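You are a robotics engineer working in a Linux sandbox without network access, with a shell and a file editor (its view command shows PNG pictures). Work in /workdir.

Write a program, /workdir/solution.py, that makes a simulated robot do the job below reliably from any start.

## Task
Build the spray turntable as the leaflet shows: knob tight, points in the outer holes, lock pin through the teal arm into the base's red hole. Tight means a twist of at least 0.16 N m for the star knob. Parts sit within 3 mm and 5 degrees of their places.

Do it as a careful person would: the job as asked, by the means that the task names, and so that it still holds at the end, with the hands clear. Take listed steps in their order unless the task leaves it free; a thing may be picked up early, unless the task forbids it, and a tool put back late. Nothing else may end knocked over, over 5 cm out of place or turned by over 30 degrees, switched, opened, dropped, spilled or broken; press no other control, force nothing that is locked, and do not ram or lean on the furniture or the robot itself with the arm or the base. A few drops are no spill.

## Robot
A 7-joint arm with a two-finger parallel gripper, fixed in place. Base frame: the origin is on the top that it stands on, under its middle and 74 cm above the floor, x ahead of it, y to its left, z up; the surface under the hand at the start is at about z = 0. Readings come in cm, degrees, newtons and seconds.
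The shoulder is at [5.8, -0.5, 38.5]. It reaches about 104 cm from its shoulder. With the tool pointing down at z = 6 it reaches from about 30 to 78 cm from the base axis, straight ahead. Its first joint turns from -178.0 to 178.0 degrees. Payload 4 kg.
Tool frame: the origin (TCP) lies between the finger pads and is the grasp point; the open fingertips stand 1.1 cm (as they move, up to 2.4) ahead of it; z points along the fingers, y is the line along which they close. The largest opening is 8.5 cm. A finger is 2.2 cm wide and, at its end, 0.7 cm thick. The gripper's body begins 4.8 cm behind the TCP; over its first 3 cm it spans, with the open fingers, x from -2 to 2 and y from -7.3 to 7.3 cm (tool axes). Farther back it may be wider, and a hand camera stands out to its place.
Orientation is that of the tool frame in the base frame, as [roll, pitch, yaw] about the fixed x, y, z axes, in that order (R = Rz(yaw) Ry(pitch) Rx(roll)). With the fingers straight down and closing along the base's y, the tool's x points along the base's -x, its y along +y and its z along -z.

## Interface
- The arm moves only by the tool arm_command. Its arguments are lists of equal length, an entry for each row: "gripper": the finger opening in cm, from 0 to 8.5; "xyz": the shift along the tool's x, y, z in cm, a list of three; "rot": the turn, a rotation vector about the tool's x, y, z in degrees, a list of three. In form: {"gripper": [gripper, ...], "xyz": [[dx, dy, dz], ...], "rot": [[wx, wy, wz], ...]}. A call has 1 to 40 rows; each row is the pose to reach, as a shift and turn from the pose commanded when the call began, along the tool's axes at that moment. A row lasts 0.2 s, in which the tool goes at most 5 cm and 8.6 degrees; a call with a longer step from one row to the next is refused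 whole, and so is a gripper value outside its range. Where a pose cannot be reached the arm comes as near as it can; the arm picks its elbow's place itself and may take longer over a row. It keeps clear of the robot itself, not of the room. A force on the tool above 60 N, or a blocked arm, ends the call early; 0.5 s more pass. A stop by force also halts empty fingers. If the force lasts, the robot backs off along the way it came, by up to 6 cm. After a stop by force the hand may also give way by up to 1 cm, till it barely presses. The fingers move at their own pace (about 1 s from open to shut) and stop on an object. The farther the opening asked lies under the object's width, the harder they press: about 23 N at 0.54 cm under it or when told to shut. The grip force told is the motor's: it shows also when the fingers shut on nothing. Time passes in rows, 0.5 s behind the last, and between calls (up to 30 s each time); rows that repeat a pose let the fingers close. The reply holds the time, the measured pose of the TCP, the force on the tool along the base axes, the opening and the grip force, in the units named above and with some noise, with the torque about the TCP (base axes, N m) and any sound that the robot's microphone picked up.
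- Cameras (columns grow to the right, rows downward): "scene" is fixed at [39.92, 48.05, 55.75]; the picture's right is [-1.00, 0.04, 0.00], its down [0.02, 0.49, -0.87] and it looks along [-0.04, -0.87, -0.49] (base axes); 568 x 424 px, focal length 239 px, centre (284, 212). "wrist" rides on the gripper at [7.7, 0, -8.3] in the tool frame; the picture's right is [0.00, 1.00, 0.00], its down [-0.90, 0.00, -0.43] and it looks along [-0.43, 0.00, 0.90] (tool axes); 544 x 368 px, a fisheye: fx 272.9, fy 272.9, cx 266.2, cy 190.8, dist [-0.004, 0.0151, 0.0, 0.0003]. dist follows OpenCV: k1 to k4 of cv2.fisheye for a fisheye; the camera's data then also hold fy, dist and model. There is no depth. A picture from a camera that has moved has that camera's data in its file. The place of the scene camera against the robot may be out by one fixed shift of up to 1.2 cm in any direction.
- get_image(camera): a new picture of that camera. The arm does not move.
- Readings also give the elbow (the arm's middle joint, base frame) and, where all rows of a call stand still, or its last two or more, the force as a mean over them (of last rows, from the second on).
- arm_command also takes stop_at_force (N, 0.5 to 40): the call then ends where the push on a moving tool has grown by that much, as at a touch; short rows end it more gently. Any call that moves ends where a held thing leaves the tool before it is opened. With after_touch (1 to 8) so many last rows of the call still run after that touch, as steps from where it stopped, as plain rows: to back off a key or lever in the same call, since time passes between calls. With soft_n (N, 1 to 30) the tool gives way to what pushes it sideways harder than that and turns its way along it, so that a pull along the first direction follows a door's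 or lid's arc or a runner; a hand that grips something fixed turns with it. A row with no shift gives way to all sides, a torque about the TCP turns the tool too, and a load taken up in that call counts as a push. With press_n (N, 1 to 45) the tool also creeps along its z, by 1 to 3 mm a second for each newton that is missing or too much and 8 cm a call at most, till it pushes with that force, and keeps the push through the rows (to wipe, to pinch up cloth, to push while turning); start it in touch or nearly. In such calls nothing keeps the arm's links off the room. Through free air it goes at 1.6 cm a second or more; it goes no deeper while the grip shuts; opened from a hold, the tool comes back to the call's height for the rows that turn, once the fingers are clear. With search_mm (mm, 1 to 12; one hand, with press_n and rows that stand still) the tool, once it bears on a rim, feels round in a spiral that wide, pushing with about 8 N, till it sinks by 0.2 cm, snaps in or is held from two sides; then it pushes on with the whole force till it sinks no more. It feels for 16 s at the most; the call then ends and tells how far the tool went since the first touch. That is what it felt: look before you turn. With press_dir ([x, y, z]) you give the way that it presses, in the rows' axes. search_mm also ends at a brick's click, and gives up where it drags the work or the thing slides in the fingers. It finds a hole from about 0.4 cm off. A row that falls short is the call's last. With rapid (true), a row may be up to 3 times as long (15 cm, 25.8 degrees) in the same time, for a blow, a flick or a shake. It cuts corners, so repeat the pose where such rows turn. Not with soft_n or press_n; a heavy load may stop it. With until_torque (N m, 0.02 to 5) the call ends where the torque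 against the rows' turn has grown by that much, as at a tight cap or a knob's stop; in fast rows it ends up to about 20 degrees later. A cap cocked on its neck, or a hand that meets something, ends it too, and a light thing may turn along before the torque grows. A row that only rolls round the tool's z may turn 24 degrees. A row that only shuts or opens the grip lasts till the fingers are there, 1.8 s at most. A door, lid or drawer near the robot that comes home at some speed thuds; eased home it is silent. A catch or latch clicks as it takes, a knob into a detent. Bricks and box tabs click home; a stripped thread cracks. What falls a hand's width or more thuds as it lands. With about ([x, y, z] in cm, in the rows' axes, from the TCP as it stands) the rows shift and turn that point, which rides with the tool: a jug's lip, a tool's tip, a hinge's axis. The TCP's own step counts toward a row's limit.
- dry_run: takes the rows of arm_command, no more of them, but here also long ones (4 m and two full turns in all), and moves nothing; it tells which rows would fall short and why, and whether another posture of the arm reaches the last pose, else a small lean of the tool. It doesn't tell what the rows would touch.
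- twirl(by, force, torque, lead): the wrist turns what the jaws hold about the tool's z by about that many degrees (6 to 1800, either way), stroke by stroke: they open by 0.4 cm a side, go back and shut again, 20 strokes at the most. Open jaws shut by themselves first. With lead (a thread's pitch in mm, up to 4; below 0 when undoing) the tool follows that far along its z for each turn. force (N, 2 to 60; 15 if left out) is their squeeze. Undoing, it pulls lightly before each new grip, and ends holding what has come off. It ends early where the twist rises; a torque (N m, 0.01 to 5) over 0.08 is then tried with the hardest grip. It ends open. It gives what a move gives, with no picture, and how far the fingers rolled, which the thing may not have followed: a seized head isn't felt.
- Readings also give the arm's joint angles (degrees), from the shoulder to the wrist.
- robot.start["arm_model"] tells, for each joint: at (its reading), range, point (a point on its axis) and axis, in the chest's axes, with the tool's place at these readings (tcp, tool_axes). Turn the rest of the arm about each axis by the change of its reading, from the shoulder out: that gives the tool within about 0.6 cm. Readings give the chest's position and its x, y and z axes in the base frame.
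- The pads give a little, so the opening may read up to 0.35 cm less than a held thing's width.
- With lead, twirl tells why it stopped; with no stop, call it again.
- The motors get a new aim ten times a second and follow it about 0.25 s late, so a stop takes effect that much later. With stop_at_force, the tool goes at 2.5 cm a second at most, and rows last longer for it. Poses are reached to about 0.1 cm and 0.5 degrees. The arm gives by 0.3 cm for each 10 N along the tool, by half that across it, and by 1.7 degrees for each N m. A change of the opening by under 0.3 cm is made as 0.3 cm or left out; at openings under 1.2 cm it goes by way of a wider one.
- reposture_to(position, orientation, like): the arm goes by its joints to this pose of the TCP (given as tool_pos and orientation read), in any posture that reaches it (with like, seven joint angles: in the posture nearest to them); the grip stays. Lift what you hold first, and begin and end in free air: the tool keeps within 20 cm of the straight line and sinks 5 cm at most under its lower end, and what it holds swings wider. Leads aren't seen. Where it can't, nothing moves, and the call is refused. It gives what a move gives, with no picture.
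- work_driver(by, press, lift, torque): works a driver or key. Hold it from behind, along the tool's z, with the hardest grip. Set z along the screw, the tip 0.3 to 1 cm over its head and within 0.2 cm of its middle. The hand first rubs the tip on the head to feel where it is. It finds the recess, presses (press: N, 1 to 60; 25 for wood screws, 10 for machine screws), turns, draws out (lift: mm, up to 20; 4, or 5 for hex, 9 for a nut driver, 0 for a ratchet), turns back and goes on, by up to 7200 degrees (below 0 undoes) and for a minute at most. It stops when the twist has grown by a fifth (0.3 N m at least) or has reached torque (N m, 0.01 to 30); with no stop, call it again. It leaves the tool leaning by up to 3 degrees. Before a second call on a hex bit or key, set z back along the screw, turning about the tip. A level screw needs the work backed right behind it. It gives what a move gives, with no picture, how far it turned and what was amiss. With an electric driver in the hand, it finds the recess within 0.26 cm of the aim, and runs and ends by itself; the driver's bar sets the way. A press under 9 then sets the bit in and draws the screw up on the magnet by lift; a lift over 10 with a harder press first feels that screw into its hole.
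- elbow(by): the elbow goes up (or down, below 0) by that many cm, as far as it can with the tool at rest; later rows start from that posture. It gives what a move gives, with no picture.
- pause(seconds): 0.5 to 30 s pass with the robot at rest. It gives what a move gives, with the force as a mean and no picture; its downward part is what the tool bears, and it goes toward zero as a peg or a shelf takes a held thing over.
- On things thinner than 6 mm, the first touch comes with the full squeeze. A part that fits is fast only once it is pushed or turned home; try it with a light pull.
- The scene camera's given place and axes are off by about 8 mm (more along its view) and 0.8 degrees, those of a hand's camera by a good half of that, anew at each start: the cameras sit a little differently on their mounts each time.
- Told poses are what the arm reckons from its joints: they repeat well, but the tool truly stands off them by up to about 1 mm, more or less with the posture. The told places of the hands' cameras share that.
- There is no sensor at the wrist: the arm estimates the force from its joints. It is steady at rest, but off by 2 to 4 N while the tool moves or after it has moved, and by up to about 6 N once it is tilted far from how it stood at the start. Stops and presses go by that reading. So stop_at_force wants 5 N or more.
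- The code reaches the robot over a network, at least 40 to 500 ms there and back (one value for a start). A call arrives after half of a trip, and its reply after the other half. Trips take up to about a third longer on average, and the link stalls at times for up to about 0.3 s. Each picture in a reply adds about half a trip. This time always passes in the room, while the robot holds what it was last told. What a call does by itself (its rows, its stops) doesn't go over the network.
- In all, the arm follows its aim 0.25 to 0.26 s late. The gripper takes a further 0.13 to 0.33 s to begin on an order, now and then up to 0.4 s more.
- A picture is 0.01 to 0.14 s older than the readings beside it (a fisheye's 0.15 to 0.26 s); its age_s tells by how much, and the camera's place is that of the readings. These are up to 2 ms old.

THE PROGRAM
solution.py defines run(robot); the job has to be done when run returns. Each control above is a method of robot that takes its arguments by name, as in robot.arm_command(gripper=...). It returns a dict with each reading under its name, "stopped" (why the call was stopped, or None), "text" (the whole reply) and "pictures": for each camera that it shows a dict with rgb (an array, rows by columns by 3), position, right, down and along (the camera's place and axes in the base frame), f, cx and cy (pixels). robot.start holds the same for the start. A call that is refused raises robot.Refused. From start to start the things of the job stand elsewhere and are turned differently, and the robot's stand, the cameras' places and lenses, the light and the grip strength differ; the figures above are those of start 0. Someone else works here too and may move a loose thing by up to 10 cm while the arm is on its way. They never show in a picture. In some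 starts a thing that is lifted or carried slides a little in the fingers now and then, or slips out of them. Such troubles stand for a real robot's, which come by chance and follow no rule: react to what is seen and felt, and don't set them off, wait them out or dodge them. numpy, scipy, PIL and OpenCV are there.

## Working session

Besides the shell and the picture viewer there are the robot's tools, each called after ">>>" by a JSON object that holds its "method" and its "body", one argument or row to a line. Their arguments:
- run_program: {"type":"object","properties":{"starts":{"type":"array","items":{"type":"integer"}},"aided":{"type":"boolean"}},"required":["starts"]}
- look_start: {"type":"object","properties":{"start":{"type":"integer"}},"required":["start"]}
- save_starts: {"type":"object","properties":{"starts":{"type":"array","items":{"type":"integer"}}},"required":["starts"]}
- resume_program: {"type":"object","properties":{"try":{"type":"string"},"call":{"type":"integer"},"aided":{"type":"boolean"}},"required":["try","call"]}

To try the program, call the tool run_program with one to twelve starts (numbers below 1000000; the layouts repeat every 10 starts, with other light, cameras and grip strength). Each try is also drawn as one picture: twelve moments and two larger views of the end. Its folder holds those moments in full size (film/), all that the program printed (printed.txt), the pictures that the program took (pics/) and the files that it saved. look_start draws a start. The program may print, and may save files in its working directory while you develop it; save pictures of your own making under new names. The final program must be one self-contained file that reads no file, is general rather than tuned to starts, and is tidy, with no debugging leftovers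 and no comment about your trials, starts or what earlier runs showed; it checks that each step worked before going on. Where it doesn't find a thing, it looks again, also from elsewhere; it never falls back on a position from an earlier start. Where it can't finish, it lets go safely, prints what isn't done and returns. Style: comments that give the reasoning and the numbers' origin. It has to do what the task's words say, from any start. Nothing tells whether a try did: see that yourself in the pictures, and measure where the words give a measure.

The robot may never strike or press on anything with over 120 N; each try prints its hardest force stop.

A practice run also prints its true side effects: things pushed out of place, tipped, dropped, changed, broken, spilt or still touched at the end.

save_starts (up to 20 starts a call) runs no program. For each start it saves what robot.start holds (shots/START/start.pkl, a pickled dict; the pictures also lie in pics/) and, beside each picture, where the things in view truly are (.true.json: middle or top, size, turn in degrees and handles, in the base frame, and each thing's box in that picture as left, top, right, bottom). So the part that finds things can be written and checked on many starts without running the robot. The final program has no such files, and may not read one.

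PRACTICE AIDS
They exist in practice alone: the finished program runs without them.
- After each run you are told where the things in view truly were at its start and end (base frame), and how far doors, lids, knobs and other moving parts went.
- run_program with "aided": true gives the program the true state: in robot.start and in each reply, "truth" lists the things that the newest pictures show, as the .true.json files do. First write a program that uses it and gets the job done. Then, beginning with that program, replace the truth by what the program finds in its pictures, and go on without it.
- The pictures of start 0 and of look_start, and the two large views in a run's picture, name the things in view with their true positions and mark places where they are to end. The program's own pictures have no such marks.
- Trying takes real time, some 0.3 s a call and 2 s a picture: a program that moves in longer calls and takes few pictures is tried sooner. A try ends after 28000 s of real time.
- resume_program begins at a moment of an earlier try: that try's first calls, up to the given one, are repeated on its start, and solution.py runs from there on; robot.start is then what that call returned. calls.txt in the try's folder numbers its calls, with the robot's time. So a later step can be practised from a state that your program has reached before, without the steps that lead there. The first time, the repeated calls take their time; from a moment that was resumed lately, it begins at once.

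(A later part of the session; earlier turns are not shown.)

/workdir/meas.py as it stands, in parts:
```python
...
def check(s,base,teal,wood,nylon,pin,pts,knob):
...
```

>>> {"method": "run_program", "body": {
  "starts": [317,330,331,332,333,334,335,336,337,338,339]
}}

```text
start 317: the program ran to its end; ended at 1138 s after 522 calls; force stops 0; side effects: none; picture: runs/047_start317/film.png
truly, at the start (base frame, cm): turntable base middle [46.9, -2.6, 4.1], turned 84.0 degrees; bearing race middle [79.7, -9.0, 1.8], turned 172.0 degrees; roller cage middle [78.7, -16.1, 1.9], turned 172.0 degrees; bearing race middle [71.8, -7.9, 1.8], turned 172.0 degrees; lower cross arm middle [64.8, -28.1, 0.9], turned 122.0 degrees; upper cross arm middle [19.1, 18.0, 0.9], turned 132.0 degrees; nylon washer middle [70.8, -15.1, 1.8], turned 172.0 degrees; lock pin middle [30.6, 21.2, 4.4], turned 154.0 degrees; painting point middle [46.8, 31.3, 1.1], turned -86.0 degrees; painting point middle [40.4, 16.4, 3.7], turned 154.0 degrees; painting point middle [38.1, 24.2, 3.7], turned 154.0 degrees; painting point middle [35.5, 18.8, 3.7], turned 154.0 degrees; star knob middle [33.2, 26.6, 3.8], turned 154.0 degrees; point block middle [36.8, 21.5, 1.2], turned 154.0 degrees
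truly, at the end (base frame, cm): turntable base middle [46.9, -2.6, 4.1], turned 84.0 degrees; lower cross arm middle [47.0, -2.6, 5.4], turned -97.0 degrees; upper cross arm middle [46.9, -2.7, 5.4], turned -7.0 degrees; nylon washer middle [46.9, -2.6, 6.5], turned -106.0 degrees; lock pin middle [47.6, 2.8, 4.5], turned 151.0 degrees; painting point middle [48.7, 12.2, 7.5], turned 63.0 degrees; painting point middle [61.9, -4.4, 7.5], turned 123.0 degrees; painting point middle [32.0, -0.9, 7.5], turned 123.0 degrees; painting point middle [45.3, -17.5, 7.5], turned 93.0 degrees; star knob middle [46.9, -2.6, 8.2], turned 152.0 degrees; leaflet middle [26.6, -22.8, 13.3], turned 121.0 degrees; point block middle [36.8, 21.4, 1.2], turned 154.0 degrees
painting point 1: the painting point is not seen in its place
painting point 1: stopped in row 8: the held thing left the tool; the commanded pose is now the measured one
  the painting point has left the fingers
The turntable is built.

start 330: the program ran to its end; ended at 760 s after 356 calls; force stops 0; side effects: none; picture: runs/047_start330/film.png
truly, at the start (base frame, cm): turntable base middle [51.9, -11.7, 4.1], turned -46.0 degrees; bearing race middle [80.2, -18.6, 1.8], turned 170.0 degrees; roller cage middle [78.9, -25.7, 1.9], turned 170.0 degrees; bearing race middle [72.3, -17.1, 1.8], turned 170.0 degrees; lower cross arm middle [63.8, -45.0, 0.9], turned 131.0 degrees; upper cross arm middle [22.6, 0.9, 0.9], turned 132.0 degrees; nylon washer middle [71.0, -24.2, 1.8], turned 170.0 degrees; lock pin middle [35.2, 8.0, 4.4], turned 150.0 degrees; painting point middle [47.8, 7.6, 3.7], turned 150.0 degrees; painting point middle [44.8, 2.4, 3.7], turned 150.0 degrees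; painting point middle [43.0, 10.4, 3.7], turned 150.0 degrees; painting point middle [40.0, 5.2, 3.7], turned 150.0 degrees; star knob middle [38.2, 13.1, 3.8], turned 150.0 degrees; leaflet middle [26.7, -35.9, 13.3], turned 123.0 degrees; bearing board middle [75.6, -21.4, 0.8], turned 170.0 degrees
truly, at the end (base frame, cm): turntable base middle [51.9, -11.7, 4.1], turned -46.0 degrees; lower cross arm middle [51.9, -11.7, 5.4], turned 134.0 degrees; upper cross arm middle [51.9, -11.8, 5.4], turned -136.0 degrees; nylon washer middle [51.9, -11.7, 6.5], turned -150.0 degrees; lock pin middle [55.7, -15.7, 4.5], turned 120.0 degrees; painting point middle [41.5, -0.9, 7.5], turned 135.0 degrees; painting point middle [62.6, -1.3, 7.5], turned 121.0 degrees; painting point middle [62.3, -22.6, 7.5], turned 120.0 degrees; painting point middle [41.1, -22.2, 7.5], turned 61.0 degrees; star knob middle [51.9, -11.7, 8.2], turned 136.0 degrees; point block middle [41.4, 7.8, 1.2], turned 150.0 degrees; bearing board middle [75.1, -20.8, 0.8], turned 173.0 degrees; leaflet middle [26.7, -35.9, 13.3], turned 123.0 degrees
The turntable is built.

start 331: the program ran to its end; ended at 937 s after 556 calls; force stops 0; side effects: none; picture: runs/047_start331/film.png
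truly, at the start (base frame, cm): turntable base middle [35.0, 30.0, 4.1], turned 147.0 degrees; bearing race middle [66.2, 47.7, 1.8], turned -169.0 degrees; roller cage middle [67.6, 40.6, 1.9], turned -169.0 degrees; bearing race middle [58.4, 46.2, 1.8], turned -169.0 degrees; lower cross arm middle [67.6, 27.1, 0.9], turned 171.0 degrees; upper cross arm middle [5.0, 26.5, 0.9], turned 180.0 degrees; nylon washer middle [59.7, 39.1, 1.8], turned -169.0 degrees; lock pin middle [-1.7, 34.8, 4.4], turned 173.0 degrees; painting point middle [17.6, 42.9, 2.8], turned 73.0 degrees; painting point middle [9.2, 33.6, 3.7], turned 173.0 degrees; painting point middle [4.4, 40.1, 3.7], turned 173.0 degrees; painting point middle [3.7, 34.2, 3.7], turned 173.0 degrees; star knob middle [-1.0, 40.8, 3.8], turned 173.0 degrees; leaflet middle [41.4, 2.3, 13.3], turned 172.0 degrees; bearing board middle [63.0, 43.4, 0.8], turned -169.0 degrees
truly, at the end (base frame, cm): turntable base middle [35.0, 30.0, 4.1], turned 147.0 degrees; lower cross arm middle [35.1, 29.9, 5.4], turned 146.0 degrees; upper cross arm middle [35.0, 30.0, 5.4], turned -125.0 degrees; nylon washer middle [35.0, 30.0, 6.5], turned 132.0 degrees; lock pin middle [30.5, 33.0, 4.5], turned 159.0 degrees; painting point middle [47.5, 21.5, 7.5], turned -2.0 degrees; painting point middle [43.5, 42.3, 7.5], turned 99.0 degrees; painting point middle [26.6, 17.6, 7.5], turned 128.0 degrees; painting point middle [22.6, 38.4, 7.5], turned 141.0 degrees; star knob middle [35.0, 30.0, 8.2], turned 77.0 degrees; leaflet middle [41.4, 2.3, 13.3], turned 172.0 degrees
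wooden arm: the wooden arm is not seen in its place
The turntable is built.

start 332: the program ran to its end; ended at 836 s after 394 calls; force stops 0; side effects: none; picture: runs/047_start332/film.png
truly, at the start (base frame, cm): turntable base middle [28.6, 41.0, 4.1], turned 13.0 degrees; bearing race middle [47.7, 6.6, 1.8], turned 56.0 degrees; roller cage middle [41.7, 10.6, 1.9], turned 56.0 degrees; bearing race middle [52.2, 13.3, 1.8], turned 56.0 degrees; lower cross arm middle [29.7, 9.6, 0.9], turned 88.0 degrees; upper cross arm middle [24.4, 75.2, 0.9], turned 92.0 degrees; nylon washer middle [46.2, 17.3, 1.8], turned 56.0 degrees; lock pin middle [34.5, 67.4, 4.4], turned 105.0 degrees; painting point middle [43.2, 58.4, 3.7], turned 105.0 degrees; painting point middle [37.4, 56.8, 3.7], turned 105.0 degrees; painting point middle [41.7, 63.7, 3.7], turned 105.0 degrees; painting point middle [35.9, 62.1, 3.7], turned 105.0 degrees; star knob middle [40.3, 69.0, 3.8], turned 105.0 degrees; bearing board middle [47.0, 11.9, 0.8], turned 56.0 degrees; leaflet middle [5.0, 44.3, 13.3], turned 94.0 degrees; point block middle [38.8, 62.9, 1.2], turned 105.0 degrees
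truly, at the end (base frame, cm): turntable base middle [28.6, 41.0, 4.1], turned 13.0 degrees; lower cross arm middle [28.6, 40.9, 5.4], turned -167.0 degrees; upper cross arm middle [28.5, 41.0, 5.4], turned 103.0 degrees; nylon washer middle [28.5, 41.0, 6.5], turned 136.0 degrees; lock pin middle [33.9, 42.2, 4.5], turned 78.0 degrees; painting point middle [43.2, 44.3, 7.5], turned 90.0 degrees; painting point middle [32.0, 26.4, 7.5], turned 90.0 degrees; painting point middle [14.0, 37.5, 7.5], turned 90.0 degrees; painting point middle [25.1, 55.6, 7.5], turned 120.0 degrees; star knob middle [28.6, 41.0, 8.2], turned 93.0 degrees; leaflet middle [1.7, 44.1, 13.3], turned 93.0 degrees; point block middle [38.8, 62.8, 1.2], turned 105.0 degrees
The turntable is built.

start 333: the program ran to its end; ended at 792 s after 357 calls; force stops 0; side effects: none; picture: runs/047_start333/film.png
truly, at the start (base frame, cm): turntable base middle [45.5, -12.0, 4.1], turned -147.0 degrees; bearing race middle [80.0, -33.8, 1.8], turned 142.0 degrees; roller cage middle [75.5, -39.4, 1.9], turned 142.0 degrees; bearing race middle [73.7, -28.8, 1.8], turned 142.0 degrees; lower cross arm middle [59.6, -39.7, 0.9], turned 139.0 degrees; upper cross arm middle [22.0, 5.1, 0.9], turned 117.0 degrees; nylon washer middle [69.2, -34.5, 1.8], turned 142.0 degrees; lock pin middle [34.1, 26.2, 4.4], turned 112.0 degrees; painting point middle [43.8, 18.2, 3.7], turned 112.0 degrees; painting point middle [38.2, 16.0, 3.7], turned 112.0 degrees; painting point middle [41.7, 23.3, 3.7], turned 112.0 degrees; painting point middle [36.2, 21.1, 3.7], turned 112.0 degrees; star knob middle [39.7, 28.4, 3.8], turned 112.0 degrees; leaflet middle [28.2, -32.3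, 13.3], turned 140.0 degrees
truly, at the end (base frame, cm): turntable base middle [45.5, -12.0, 4.1], turned -147.0 degrees; lower cross arm middle [45.5, -12.0, 5.4], turned -148.0 degrees; upper cross arm middle [45.6, -12.1, 5.4], turned 123.0 degrees; nylon washer middle [45.6, -12.0, 6.5], turned 96.0 degrees; lock pin middle [40.9, -14.9, 4.5], turned 66.0 degrees; painting point middle [53.7, -24.7, 7.5], turned 24.0 degrees; painting point middle [37.5, 0.6, 7.5], turned 53.0 degrees; painting point middle [32.9, -20.1, 7.5], turned 51.0 degrees; painting point middle [58.2, -4.0, 7.5], turned 82.0 degrees; star knob middle [45.5, -12.0, 8.2], turned 16.0 degrees; leaflet middle [28.2, -32.3, 13.3], turned 140.0 degrees
The turntable is built.

start 334: the program ran to its end; ended at 742 s after 348 calls; force stops 0; side effects: none; picture: runs/047_start334/film.png
truly, at the start (base frame, cm): turntable base middle [44.1, 15.0, 4.1], turned -131.0 degrees; bearing race middle [40.2, -13.9, 1.8], turned 48.0 degrees; roller cage middle [34.8, -9.2, 1.9], turned 48.0 degrees; bearing race middle [45.5, -8.0, 1.8], turned 48.0 degrees; lower cross arm middle [15.6, -7.5, 0.9], turned -127.0 degrees; upper cross arm middle [58.2, 45.0, 0.9], turned 33.0 degrees; nylon washer middle [40.1, -3.2, 1.8], turned 48.0 degrees; lock pin middle [66.2, 37.5, 4.4], turned 66.0 degrees; painting point middle [67.3, 25.0, 3.7], turned 66.0 degrees; painting point middle [61.8, 27.4, 3.7], turned 66.0 degrees; painting point middle [69.5, 30.1, 3.7], turned 66.0 degrees; painting point middle [64.0, 32.5, 3.7], turned 66.0 degrees; star knob middle [71.7, 35.1, 3.8], turned 66.0 degrees; point block middle [66.7, 31.3, 1.2], turned 66.0 degrees;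 leaflet middle [30.9, 51.4, 13.3], turned 66.0 degrees
truly, at the end (base frame, cm): turntable base middle [44.1, 15.0, 4.1], turned -131.0 degrees; lower cross arm middle [44.2, 15.0, 5.4], turned -131.0 degrees; upper cross arm middle [44.2, 15.0, 5.4], turned -41.0 degrees; nylon washer middle [44.2, 15.0, 6.5], turned 107.0 degrees; lock pin middle [40.6, 10.9, 4.5], turned 38.0 degrees; painting point middle [32.9, 24.9, 7.5], turned 98.0 degrees; painting point middle [54.0, 26.3, 7.5], turned 63.0 degrees; painting point middle [34.3, 3.7, 7.5], turned 37.0 degrees; painting point middle [55.5, 5.1, 7.5], turned 35.0 degrees; star knob middle [44.1, 15.0, 8.2], turned 47.0 degrees; bearing board middle [40.2, -8.6, 0.8], turned 48.0 degrees; point block middle [66.6, 31.2, 1.2], turned 66.0 degrees
The turntable is built.

start 335: the program ran to its end; ended at 774 s after 379 calls; force stops 0; side effects: none; picture: runs/047_start335/film.png
truly, at the start (base frame, cm): turntable base middle [45.0, -4.8, 4.1], turned -75.0 degrees; bearing race middle [84.2, -14.8, 1.8], turned 138.0 degrees; bearing race middle [78.3, -9.4, 1.8], turned 138.0 degrees; lower cross arm middle [71.1, -28.0, 0.9], turned -47.0 degrees; upper cross arm middle [23.3, 17.5, 0.9], turned 122.0 degrees; nylon washer middle [73.5, -14.8, 1.8], turned 138.0 degrees; lock pin middle [36.8, 26.9, 4.4], turned 170.0 degrees; painting point middle [48.7, 31.0, 3.7], turned 170.0 degrees; painting point middle [47.7, 25.1, 3.7], turned 170.0 degrees; painting point middle [24.6, 38.9, 2.8], turned 155.0 degrees; painting point middle [42.3, 26.0, 3.7], turned 170.0 degrees; star knob middle [37.9, 32.8, 3.8], turned 170.0 degrees; point block middle [42.8, 28.9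, 1.2], turned 170.0 degrees
truly, at the end (base frame, cm): turntable base middle [45.0, -4.8, 4.1], turned -75.0 degrees; lower cross arm middle [45.0, -4.8, 5.4], turned -74.0 degrees; upper cross arm middle [45.1, -4.8, 5.4], turned -164.0 degrees; nylon washer middle [45.1, -4.8, 6.5], turned 91.0 degrees; lock pin middle [46.5, -10.0, 4.5], turned 79.0 degrees; painting point middle [49.1, -19.2, 7.5], turned 110.0 degrees; painting point middle [41.0, 9.7, 7.5], turned 156.0 degrees; painting point middle [30.6, -8.8, 7.5], turned 80.0 degrees; painting point middle [59.5, -0.8, 7.5], turned 140.0 degrees; star knob middle [45.0, -4.8, 8.2], turned 150.0 degrees; leaflet middle [28.4, -24.1, 13.3], turned 137.0 degrees
The turntable is built.

start 336: the program ran to its end; ended at 764 s after 342 calls; force stops 0; side effects: none; picture: runs/047_start336/film.png
truly, at the start (base frame, cm): turntable base middle [50.8, -7.0, 4.1], turned 28.0 degrees; bearing race middle [81.5, -14.2, 1.8], turned 131.0 degrees; roller cage middle [76.0, -18.9, 1.9], turned 131.0 degrees; bearing race middle [76.3, -8.1, 1.8], turned 131.0 degrees; lower cross arm middle [67.2, -34.3, 0.9], turned 145.0 degrees; upper cross arm middle [27.6, 15.2, 0.9], turned 136.0 degrees; nylon washer middle [70.8, -12.8, 1.8], turned 131.0 degrees; lock pin middle [39.2, 23.2, 4.4], turned 110.0 degrees; painting point middle [48.6, 14.9, 3.7], turned 110.0 degrees; painting point middle [42.9, 12.9, 3.7], turned 110.0 degrees; painting point middle [46.7, 20.1, 3.7], turned 110.0 degrees; painting point middle [41.0, 18.1, 3.7], turned 110.0 degrees; star knob middle [44.8, 25.3, 3.8], turned 110.0 degrees; point block middle [43.9, 19.1, 1.2], turned 110.0 degrees
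truly, at the end (base frame, cm): turntable base middle [50.8, -7.0, 4.1], turned 28.0 degrees; lower cross arm middle [50.8, -7.0, 5.4], turned -151.0 degrees; upper cross arm middle [50.8, -7.0, 5.4], turned 119.0 degrees; nylon washer middle [50.8, -7.0, 6.5], turned 70.0 degrees; lock pin middle [55.7, -4.4, 4.5], turned 79.0 degrees; painting point middle [43.6, 6.2, 7.5], turned 140.0 degrees; painting point middle [64.0, 0.1, 7.5], turned 50.0 degrees; painting point middle [58.0, -20.2, 7.5], turned 64.0 degrees; painting point middle [37.7, -14.2, 7.5], turned 50.0 degrees; star knob middle [50.8, -7.0, 8.2], turned 9.0 degrees; leaflet middle [30.3, -32.0, 13.3], turned 130.0 degrees; point block middle [43.8, 19.1, 1.2], turned 110.0 degrees; bearing board middle [76.2, -13.5, 0.8], turned 130.0 degrees
The turntable is built.

start 337: the program ran to its end; ended at 809 s after 400 calls; force stops 0; side effects: none; picture: runs/047_start337/film.png
truly, at the start (base frame, cm): turntable base middle [46.9, -2.6, 4.1], turned 84.0 degrees; bearing race middle [79.7, -9.0, 1.8], turned 172.0 degrees; roller cage middle [78.7, -16.1, 1.9], turned 172.0 degrees; bearing race middle [71.8, -7.9, 1.8], turned 172.0 degrees; lower cross arm middle [64.8, -28.1, 0.9], turned 122.0 degrees; upper cross arm middle [19.1, 18.0, 0.9], turned 132.0 degrees; nylon washer middle [70.8, -15.1, 1.8], turned 172.0 degrees; lock pin middle [30.6, 21.2, 4.4], turned 154.0 degrees; painting point middle [46.8, 31.3, 1.1], turned -86.0 degrees; painting point middle [40.4, 16.4, 3.7], turned 154.0 degrees; painting point middle [38.1, 24.2, 3.7], turned 154.0 degrees; painting point middle [35.5, 18.8, 3.7], turned 154.0 degrees; star knob middle [33.2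, 26.6, 3.8], turned 154.0 degrees; bearing board middle [75.3, -12.0, 0.8], turned 172.0 degrees; leaflet middle [26.6, -22.8, 13.3], turned 121.0 degrees
truly, at the end (base frame, cm): turntable base middle [46.9, -2.6, 4.1], turned 84.0 degrees; lower cross arm middle [47.0, -2.6, 5.4], turned -95.0 degrees; upper cross arm middle [47.0, -2.6, 5.4], turned -5.0 degrees; nylon washer middle [47.0, -2.6, 6.5], turned -97.0 degrees; lock pin middle [47.5, 2.8, 4.5], turned 152.0 degrees; painting point middle [48.3, 12.3, 7.5], turned -25.0 degrees; painting point middle [61.9, -4.0, 7.5], turned 124.0 degrees; painting point middle [32.0, -1.3, 7.5], turned 123.0 degrees; painting point middle [45.6, -17.6, 7.5], turned 94.0 degrees; star knob middle [46.9, -2.6, 8.2], turned 152.0 degrees; leaflet middle [26.6, -22.8, 13.3], turned 121.0 degrees; point block middle [36.8, 21.5, 1.2], turned 154.0 degrees
The turntable is built.

start 338: the program ran to its end; ended at 897 s after 383 calls; force stops 0; side effects: none; picture: runs/047_start338/film.png
truly, at the start (base frame, cm): turntable base middle [44.7, -2.4, 4.1], turned -41.0 degrees; bearing race middle [83.7, -19.6, 1.8], turned 159.0 degrees; roller cage middle [81.1, -26.3, 1.9], turned 159.0 degrees; bearing race middle [76.2, -16.7, 1.8], turned 159.0 degrees; lower cross arm middle [65.7, -31.0, 0.9], turned 139.0 degrees; upper cross arm middle [20.8, 15.2, 0.9], turned 141.0 degrees; nylon washer middle [73.6, -23.4, 1.8], turned 159.0 degrees; lock pin middle [39.0, 28.0, 4.4], turned 126.0 degrees; painting point middle [50.4, 22.6, 3.7], turned 126.0 degrees; painting point middle [45.5, 19.1, 3.7], turned 126.0 degrees; painting point middle [47.1, 27.0, 3.7], turned 126.0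 degrees; painting point middle [42.3, 23.5, 3.7], turned 126.0 degrees; star knob middle [43.9, 31.5, 3.8], turned 126.0 degrees; point block middle [44.7, 25.3, 1.2], turned 126.0 degrees
truly, at the end (base frame, cm): turntable base middle [44.7, -2.4, 4.1], turned -41.0 degrees; lower cross arm middle [44.7, -2.4, 5.4], turned 138.0 degrees; upper cross arm middle [44.7, -2.4, 5.4], turned 49.0 degrees; nylon washer middle [44.7, -2.4, 6.5], turned 101.0 degrees; lock pin middle [48.8, -6.1, 4.5], turned 62.0 degrees; painting point middle [34.8, -13.6, 7.5], turned 96.0 degrees; painting point middle [55.9, -12.4, 7.5], turned 110.0 degrees; painting point middle [33.5, 7.5, 7.5], turned 111.0 degrees; painting point middle [54.6, 8.8, 7.5], turned 115.0 degrees; star knob middle [44.7, -2.4, 8.2], turned 33.0 degrees; leaflet middle [36.6, -30.2, 13.3], turned 148.0 degrees; point block middle [44.6, 25.3, 1.2], turned 126.0 degrees
The turntable is built.

start 339: the program ran to its end; ended at 705 s after 346 calls; force stops 0; side effects: none; picture: runs/047_start339/film.png
truly, at the start (base frame, cm): turntable base middle [44.3, -18.0, 4.1], turned 53.0 degrees; bearing race middle [74.4, -22.2, 1.8], turned 171.0 degrees; roller cage middle [73.3, -29.3, 1.9], turned 171.0 degrees; bearing race middle [66.5, -21.0, 1.8], turned 171.0 degrees; lower cross arm middle [56.8, -46.5, 0.9], turned 127.0 degrees; upper cross arm middle [23.0, 1.2, 0.9], turned 140.0 degrees; nylon washer middle [65.4, -28.1, 1.8], turned 171.0 degrees; lock pin middle [32.0, 16.6, 4.4], turned 109.0 degrees; painting point middle [41.3, 8.1, 3.7], turned 109.0 degrees; painting point middle [35.6, 6.2, 3.7], turned 109.0 degrees; painting point middle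 [39.5, 13.3, 3.7], turned 109.0 degrees; painting point middle [33.8, 11.4, 3.7], turned 109.0 degrees; star knob middle [37.7, 18.5, 3.8], turned 109.0 degrees; leaflet middle [21.9, -37.6, 13.3], turned 136.0 degrees; bearing board middle [69.9, -25.1, 0.8], turned 171.0 degrees
truly, at the end (base frame, cm): turntable base middle [44.3, -18.0, 4.1], turned 53.0 degrees; lower cross arm middle [44.3, -18.0, 5.4], turned -126.0 degrees; upper cross arm middle [44.3, -18.0, 5.4], turned 144.0 degrees; nylon washer middle [44.3, -17.9, 6.5], turned -143.0 degrees; lock pin middle [47.6, -13.5, 4.5], turned 93.0 degrees; painting point middle [56.5, -26.7, 7.5], turned 93.0 degrees; painting point middle [35.4, -30.1, 7.5], turned 79.0 degrees; painting point middle [32.1, -9.1, 7.5], turned 79.0 degrees; painting point middle [53.2, -5.8, 7.5], turned 93.0 degrees; star knob middle [44.3, -18.0, 8.2], turned -4.0 degrees; leaflet middle [21.9, -37.6, 13.3], turned 136.0 degrees; bearing board middle [69.9, -25.1, 0.8], turned 171.0 degrees
The turntable is built.
```

```bash
cd /workdir; md5sum solution.py final_046.py runs/047_start339/solution.py; python - <<'E'
from meas import check
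check(317,(46.9,-2.6,84),(47,-2.6,-97),(46.9,-2.7,-7),(46.9,-2.6),(47.6,2.8),[(48.7,12.2),(61.9,-4.4),(32,-.9),(45.3,-17.5)],(46.9,-2.6))
check(330,(51.9,-11.7,-46),(51.9,-11.7,134),(51.9,-11.8,-136),(51.9,-11.7),(55.7,-15.7),[(41.5,-.9),(62.6,-1.3),(62.3,-22.6),(41.1,-22.2)],(51.9,-11.7))
check(331,(35,30,147),(35.1,29.9,146),(35,30,-125),(35,30),(30.5,33),[(47.5,21.5),(43.5,42.3),(26.6,17.6),(22.6,38.4)],(35,30))
check(332,(28.6,41,13),(28.6,40.9,-167),(28.5,41,103),(28.5,41),(33.9,42.2),[(43.2,44.3),(32,26.4),(14,37.5),(25.1,55.6)],(28.6,41))
check(333,(45.5,-12,-147),(45.5,-12,-148),(45.6,-12.1,123),(45.6,-12),(40.9,-14.9),[(53.7,-24.7),(37.5,.6),(32.9,-20.1),(58.2,-4)],(45.5,-12))
check(334,(44.1,15,-131),(44.2,15,-131),(44.2,15,-41),(44.2,15),(40.6,10.9),[(32.9,24.9),(54,26.3),(34.3,3.7),(55.5,5.1)],(44.1,15))
check(335,(45,-4.8,-75),(45,-4.8,-74),(45.1,-4.8,-164),(45.1,-4.8),(46.5,-10),[(49.1,-19.2),(41,9.7),(30.6,-8.8),(59.5,-.8)],(45,-4.8))
check(336,(50.8,-7,28),(50.8,-7,-151),(50.8,-7,119),(50.8,-7),(55.7,-4.4),[(43.6,6.2),(64,.1),(58,-20.2),(37.7,-14.2)],(50.8,-7))
check(337,(46.9,-2.6,84),(47,-2.6,-95),(47,-2.6,-5),(47,-2.6),(47.5,2.8),[(48.3,12.3),(61.9,-4),(32,-1.3),(45.6,-17.6)],(46.9,-2.6))
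check(338,(44.7,-2.4,-41),(44.7,-2.4,138),(44.7,-2.4,49),(44.7,-2.4),(48.8,-6.1),[(34.8,-13.6),(55.9,-12.4),(33.5,7.5),(54.6,8.8)],(44.7,-2.4))
check(339,(44.3,-18,53),(44.3,-18,-126),(44.3,-18,144),(44.3,-17.9),(47.6,-13.5),[(56.5,-26.7),(35.4,-30.1),(32.1,-9.1),(53.2,-5.8)],(44.3,-18))
E
```

```text
dc13af7555742baef0cae239a3b4784b  solution.py
dc13af7555742baef0cae239a3b4784b  final_046.py
dc13af7555742baef0cae239a3b4784b  runs/047_start339/solution.py
317 centre mm 1.0 pin mm 1.4 teal deg -1 cross deg 0 points to own holes mm 1.7 holes filled 4
330 centre mm 1.0 pin mm 0.5 teal deg 0 cross deg 0 points to own holes mm 1.2 holes filled 4
331 centre mm 1.4 pin mm 1.1 teal deg -1 cross deg -1 points to own holes mm 2.3 holes filled 4
332 centre mm 1.0 pin mm 0.7 teal deg 0 cross deg 0 points to own holes mm 1.3 holes filled 4
333 centre mm 1.4 pin mm 1.0 teal deg -1 cross deg 1 points to own holes mm 1.9 holes filled 4
334 centre mm 1.0 pin mm 1.2 teal deg 0 cross deg 0 points to own holes mm 0.6 holes filled 4
335 centre mm 1.0 pin mm 1.4 teal deg 1 cross deg 0 points to own holes mm 1.6 holes filled 4
336 centre mm 0.0 pin mm 0.5 teal deg 1 cross deg 0 points to own holes mm 1.9 holes filled 4
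337 centre mm 1.0 pin mm 0.7 teal deg 1 cross deg 0 points to own holes mm 1.1 holes filled 4
338 centre mm 0.0 pin mm 1.0 teal deg -1 cross deg 1 points to own holes mm 1.5 holes filled 4
339 centre mm 1.0 pin mm 1.1 teal deg 1 cross deg 0 points to own holes mm 1.3 holes filled 4
```

View /workdir/runs/047_start331/film.png

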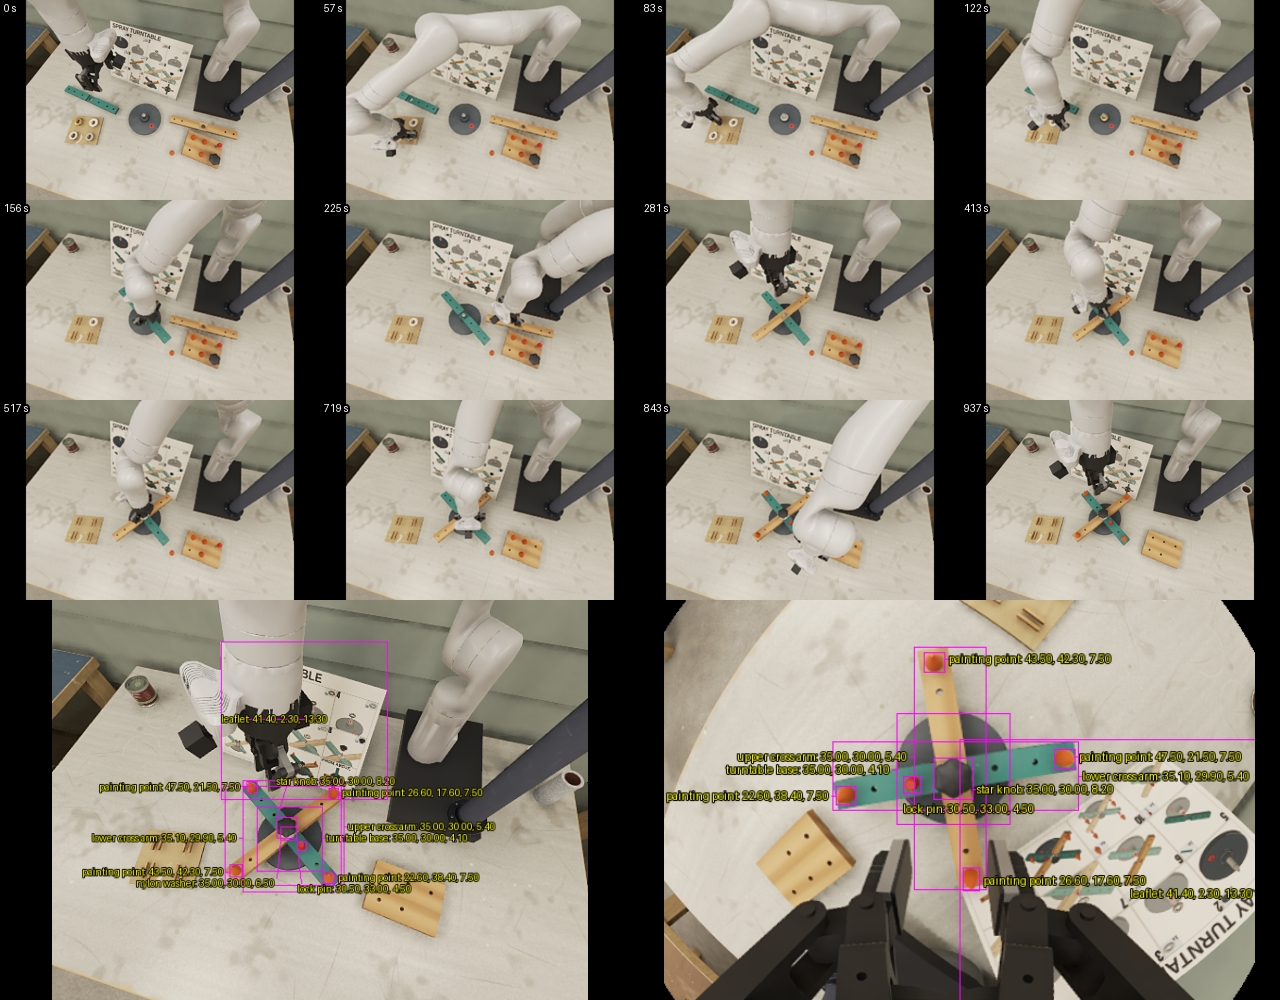

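View /workdir/runs/047_start317/film.png

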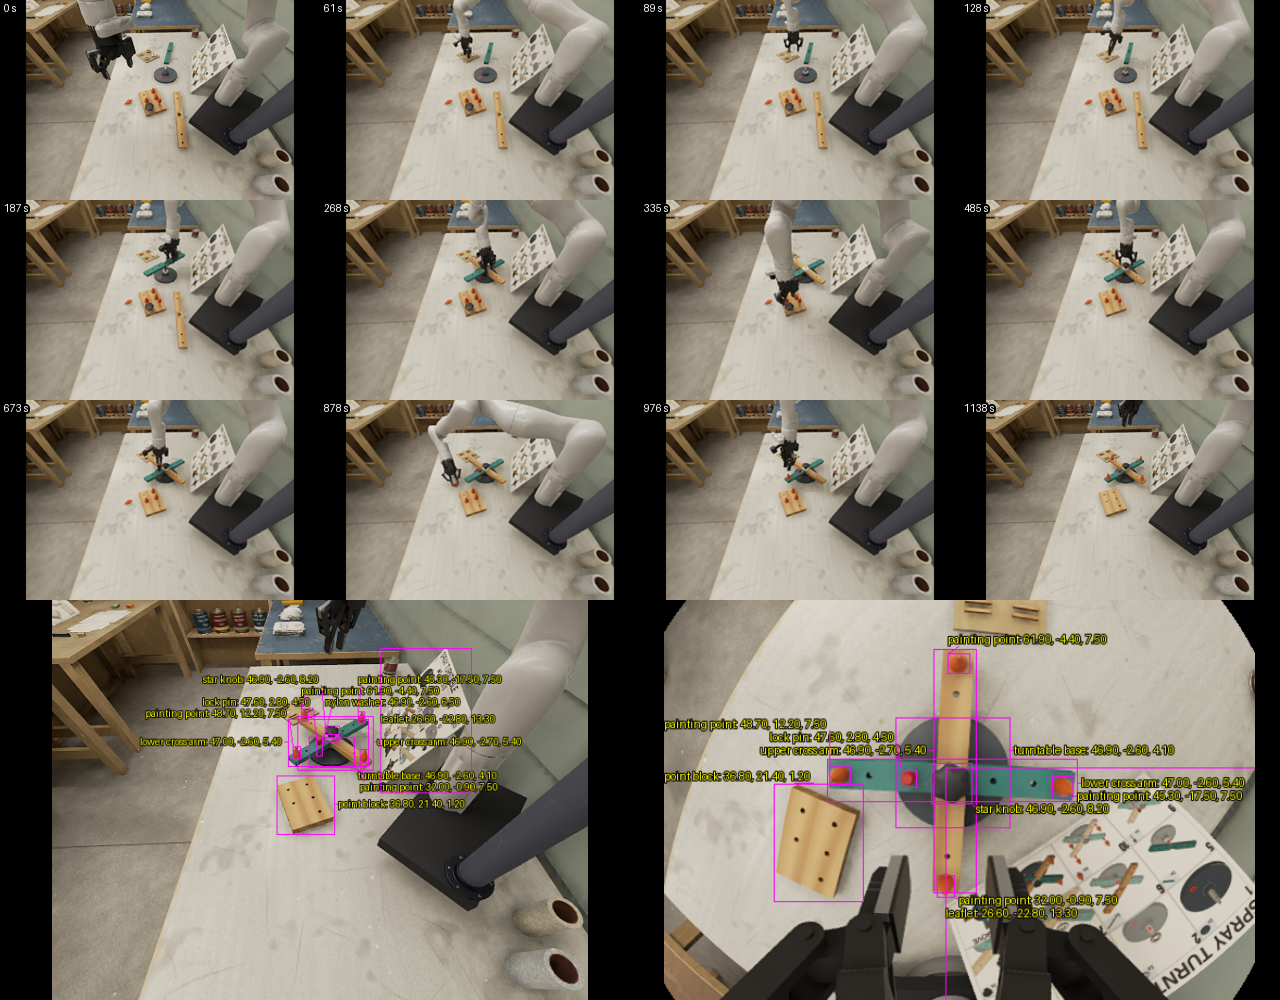

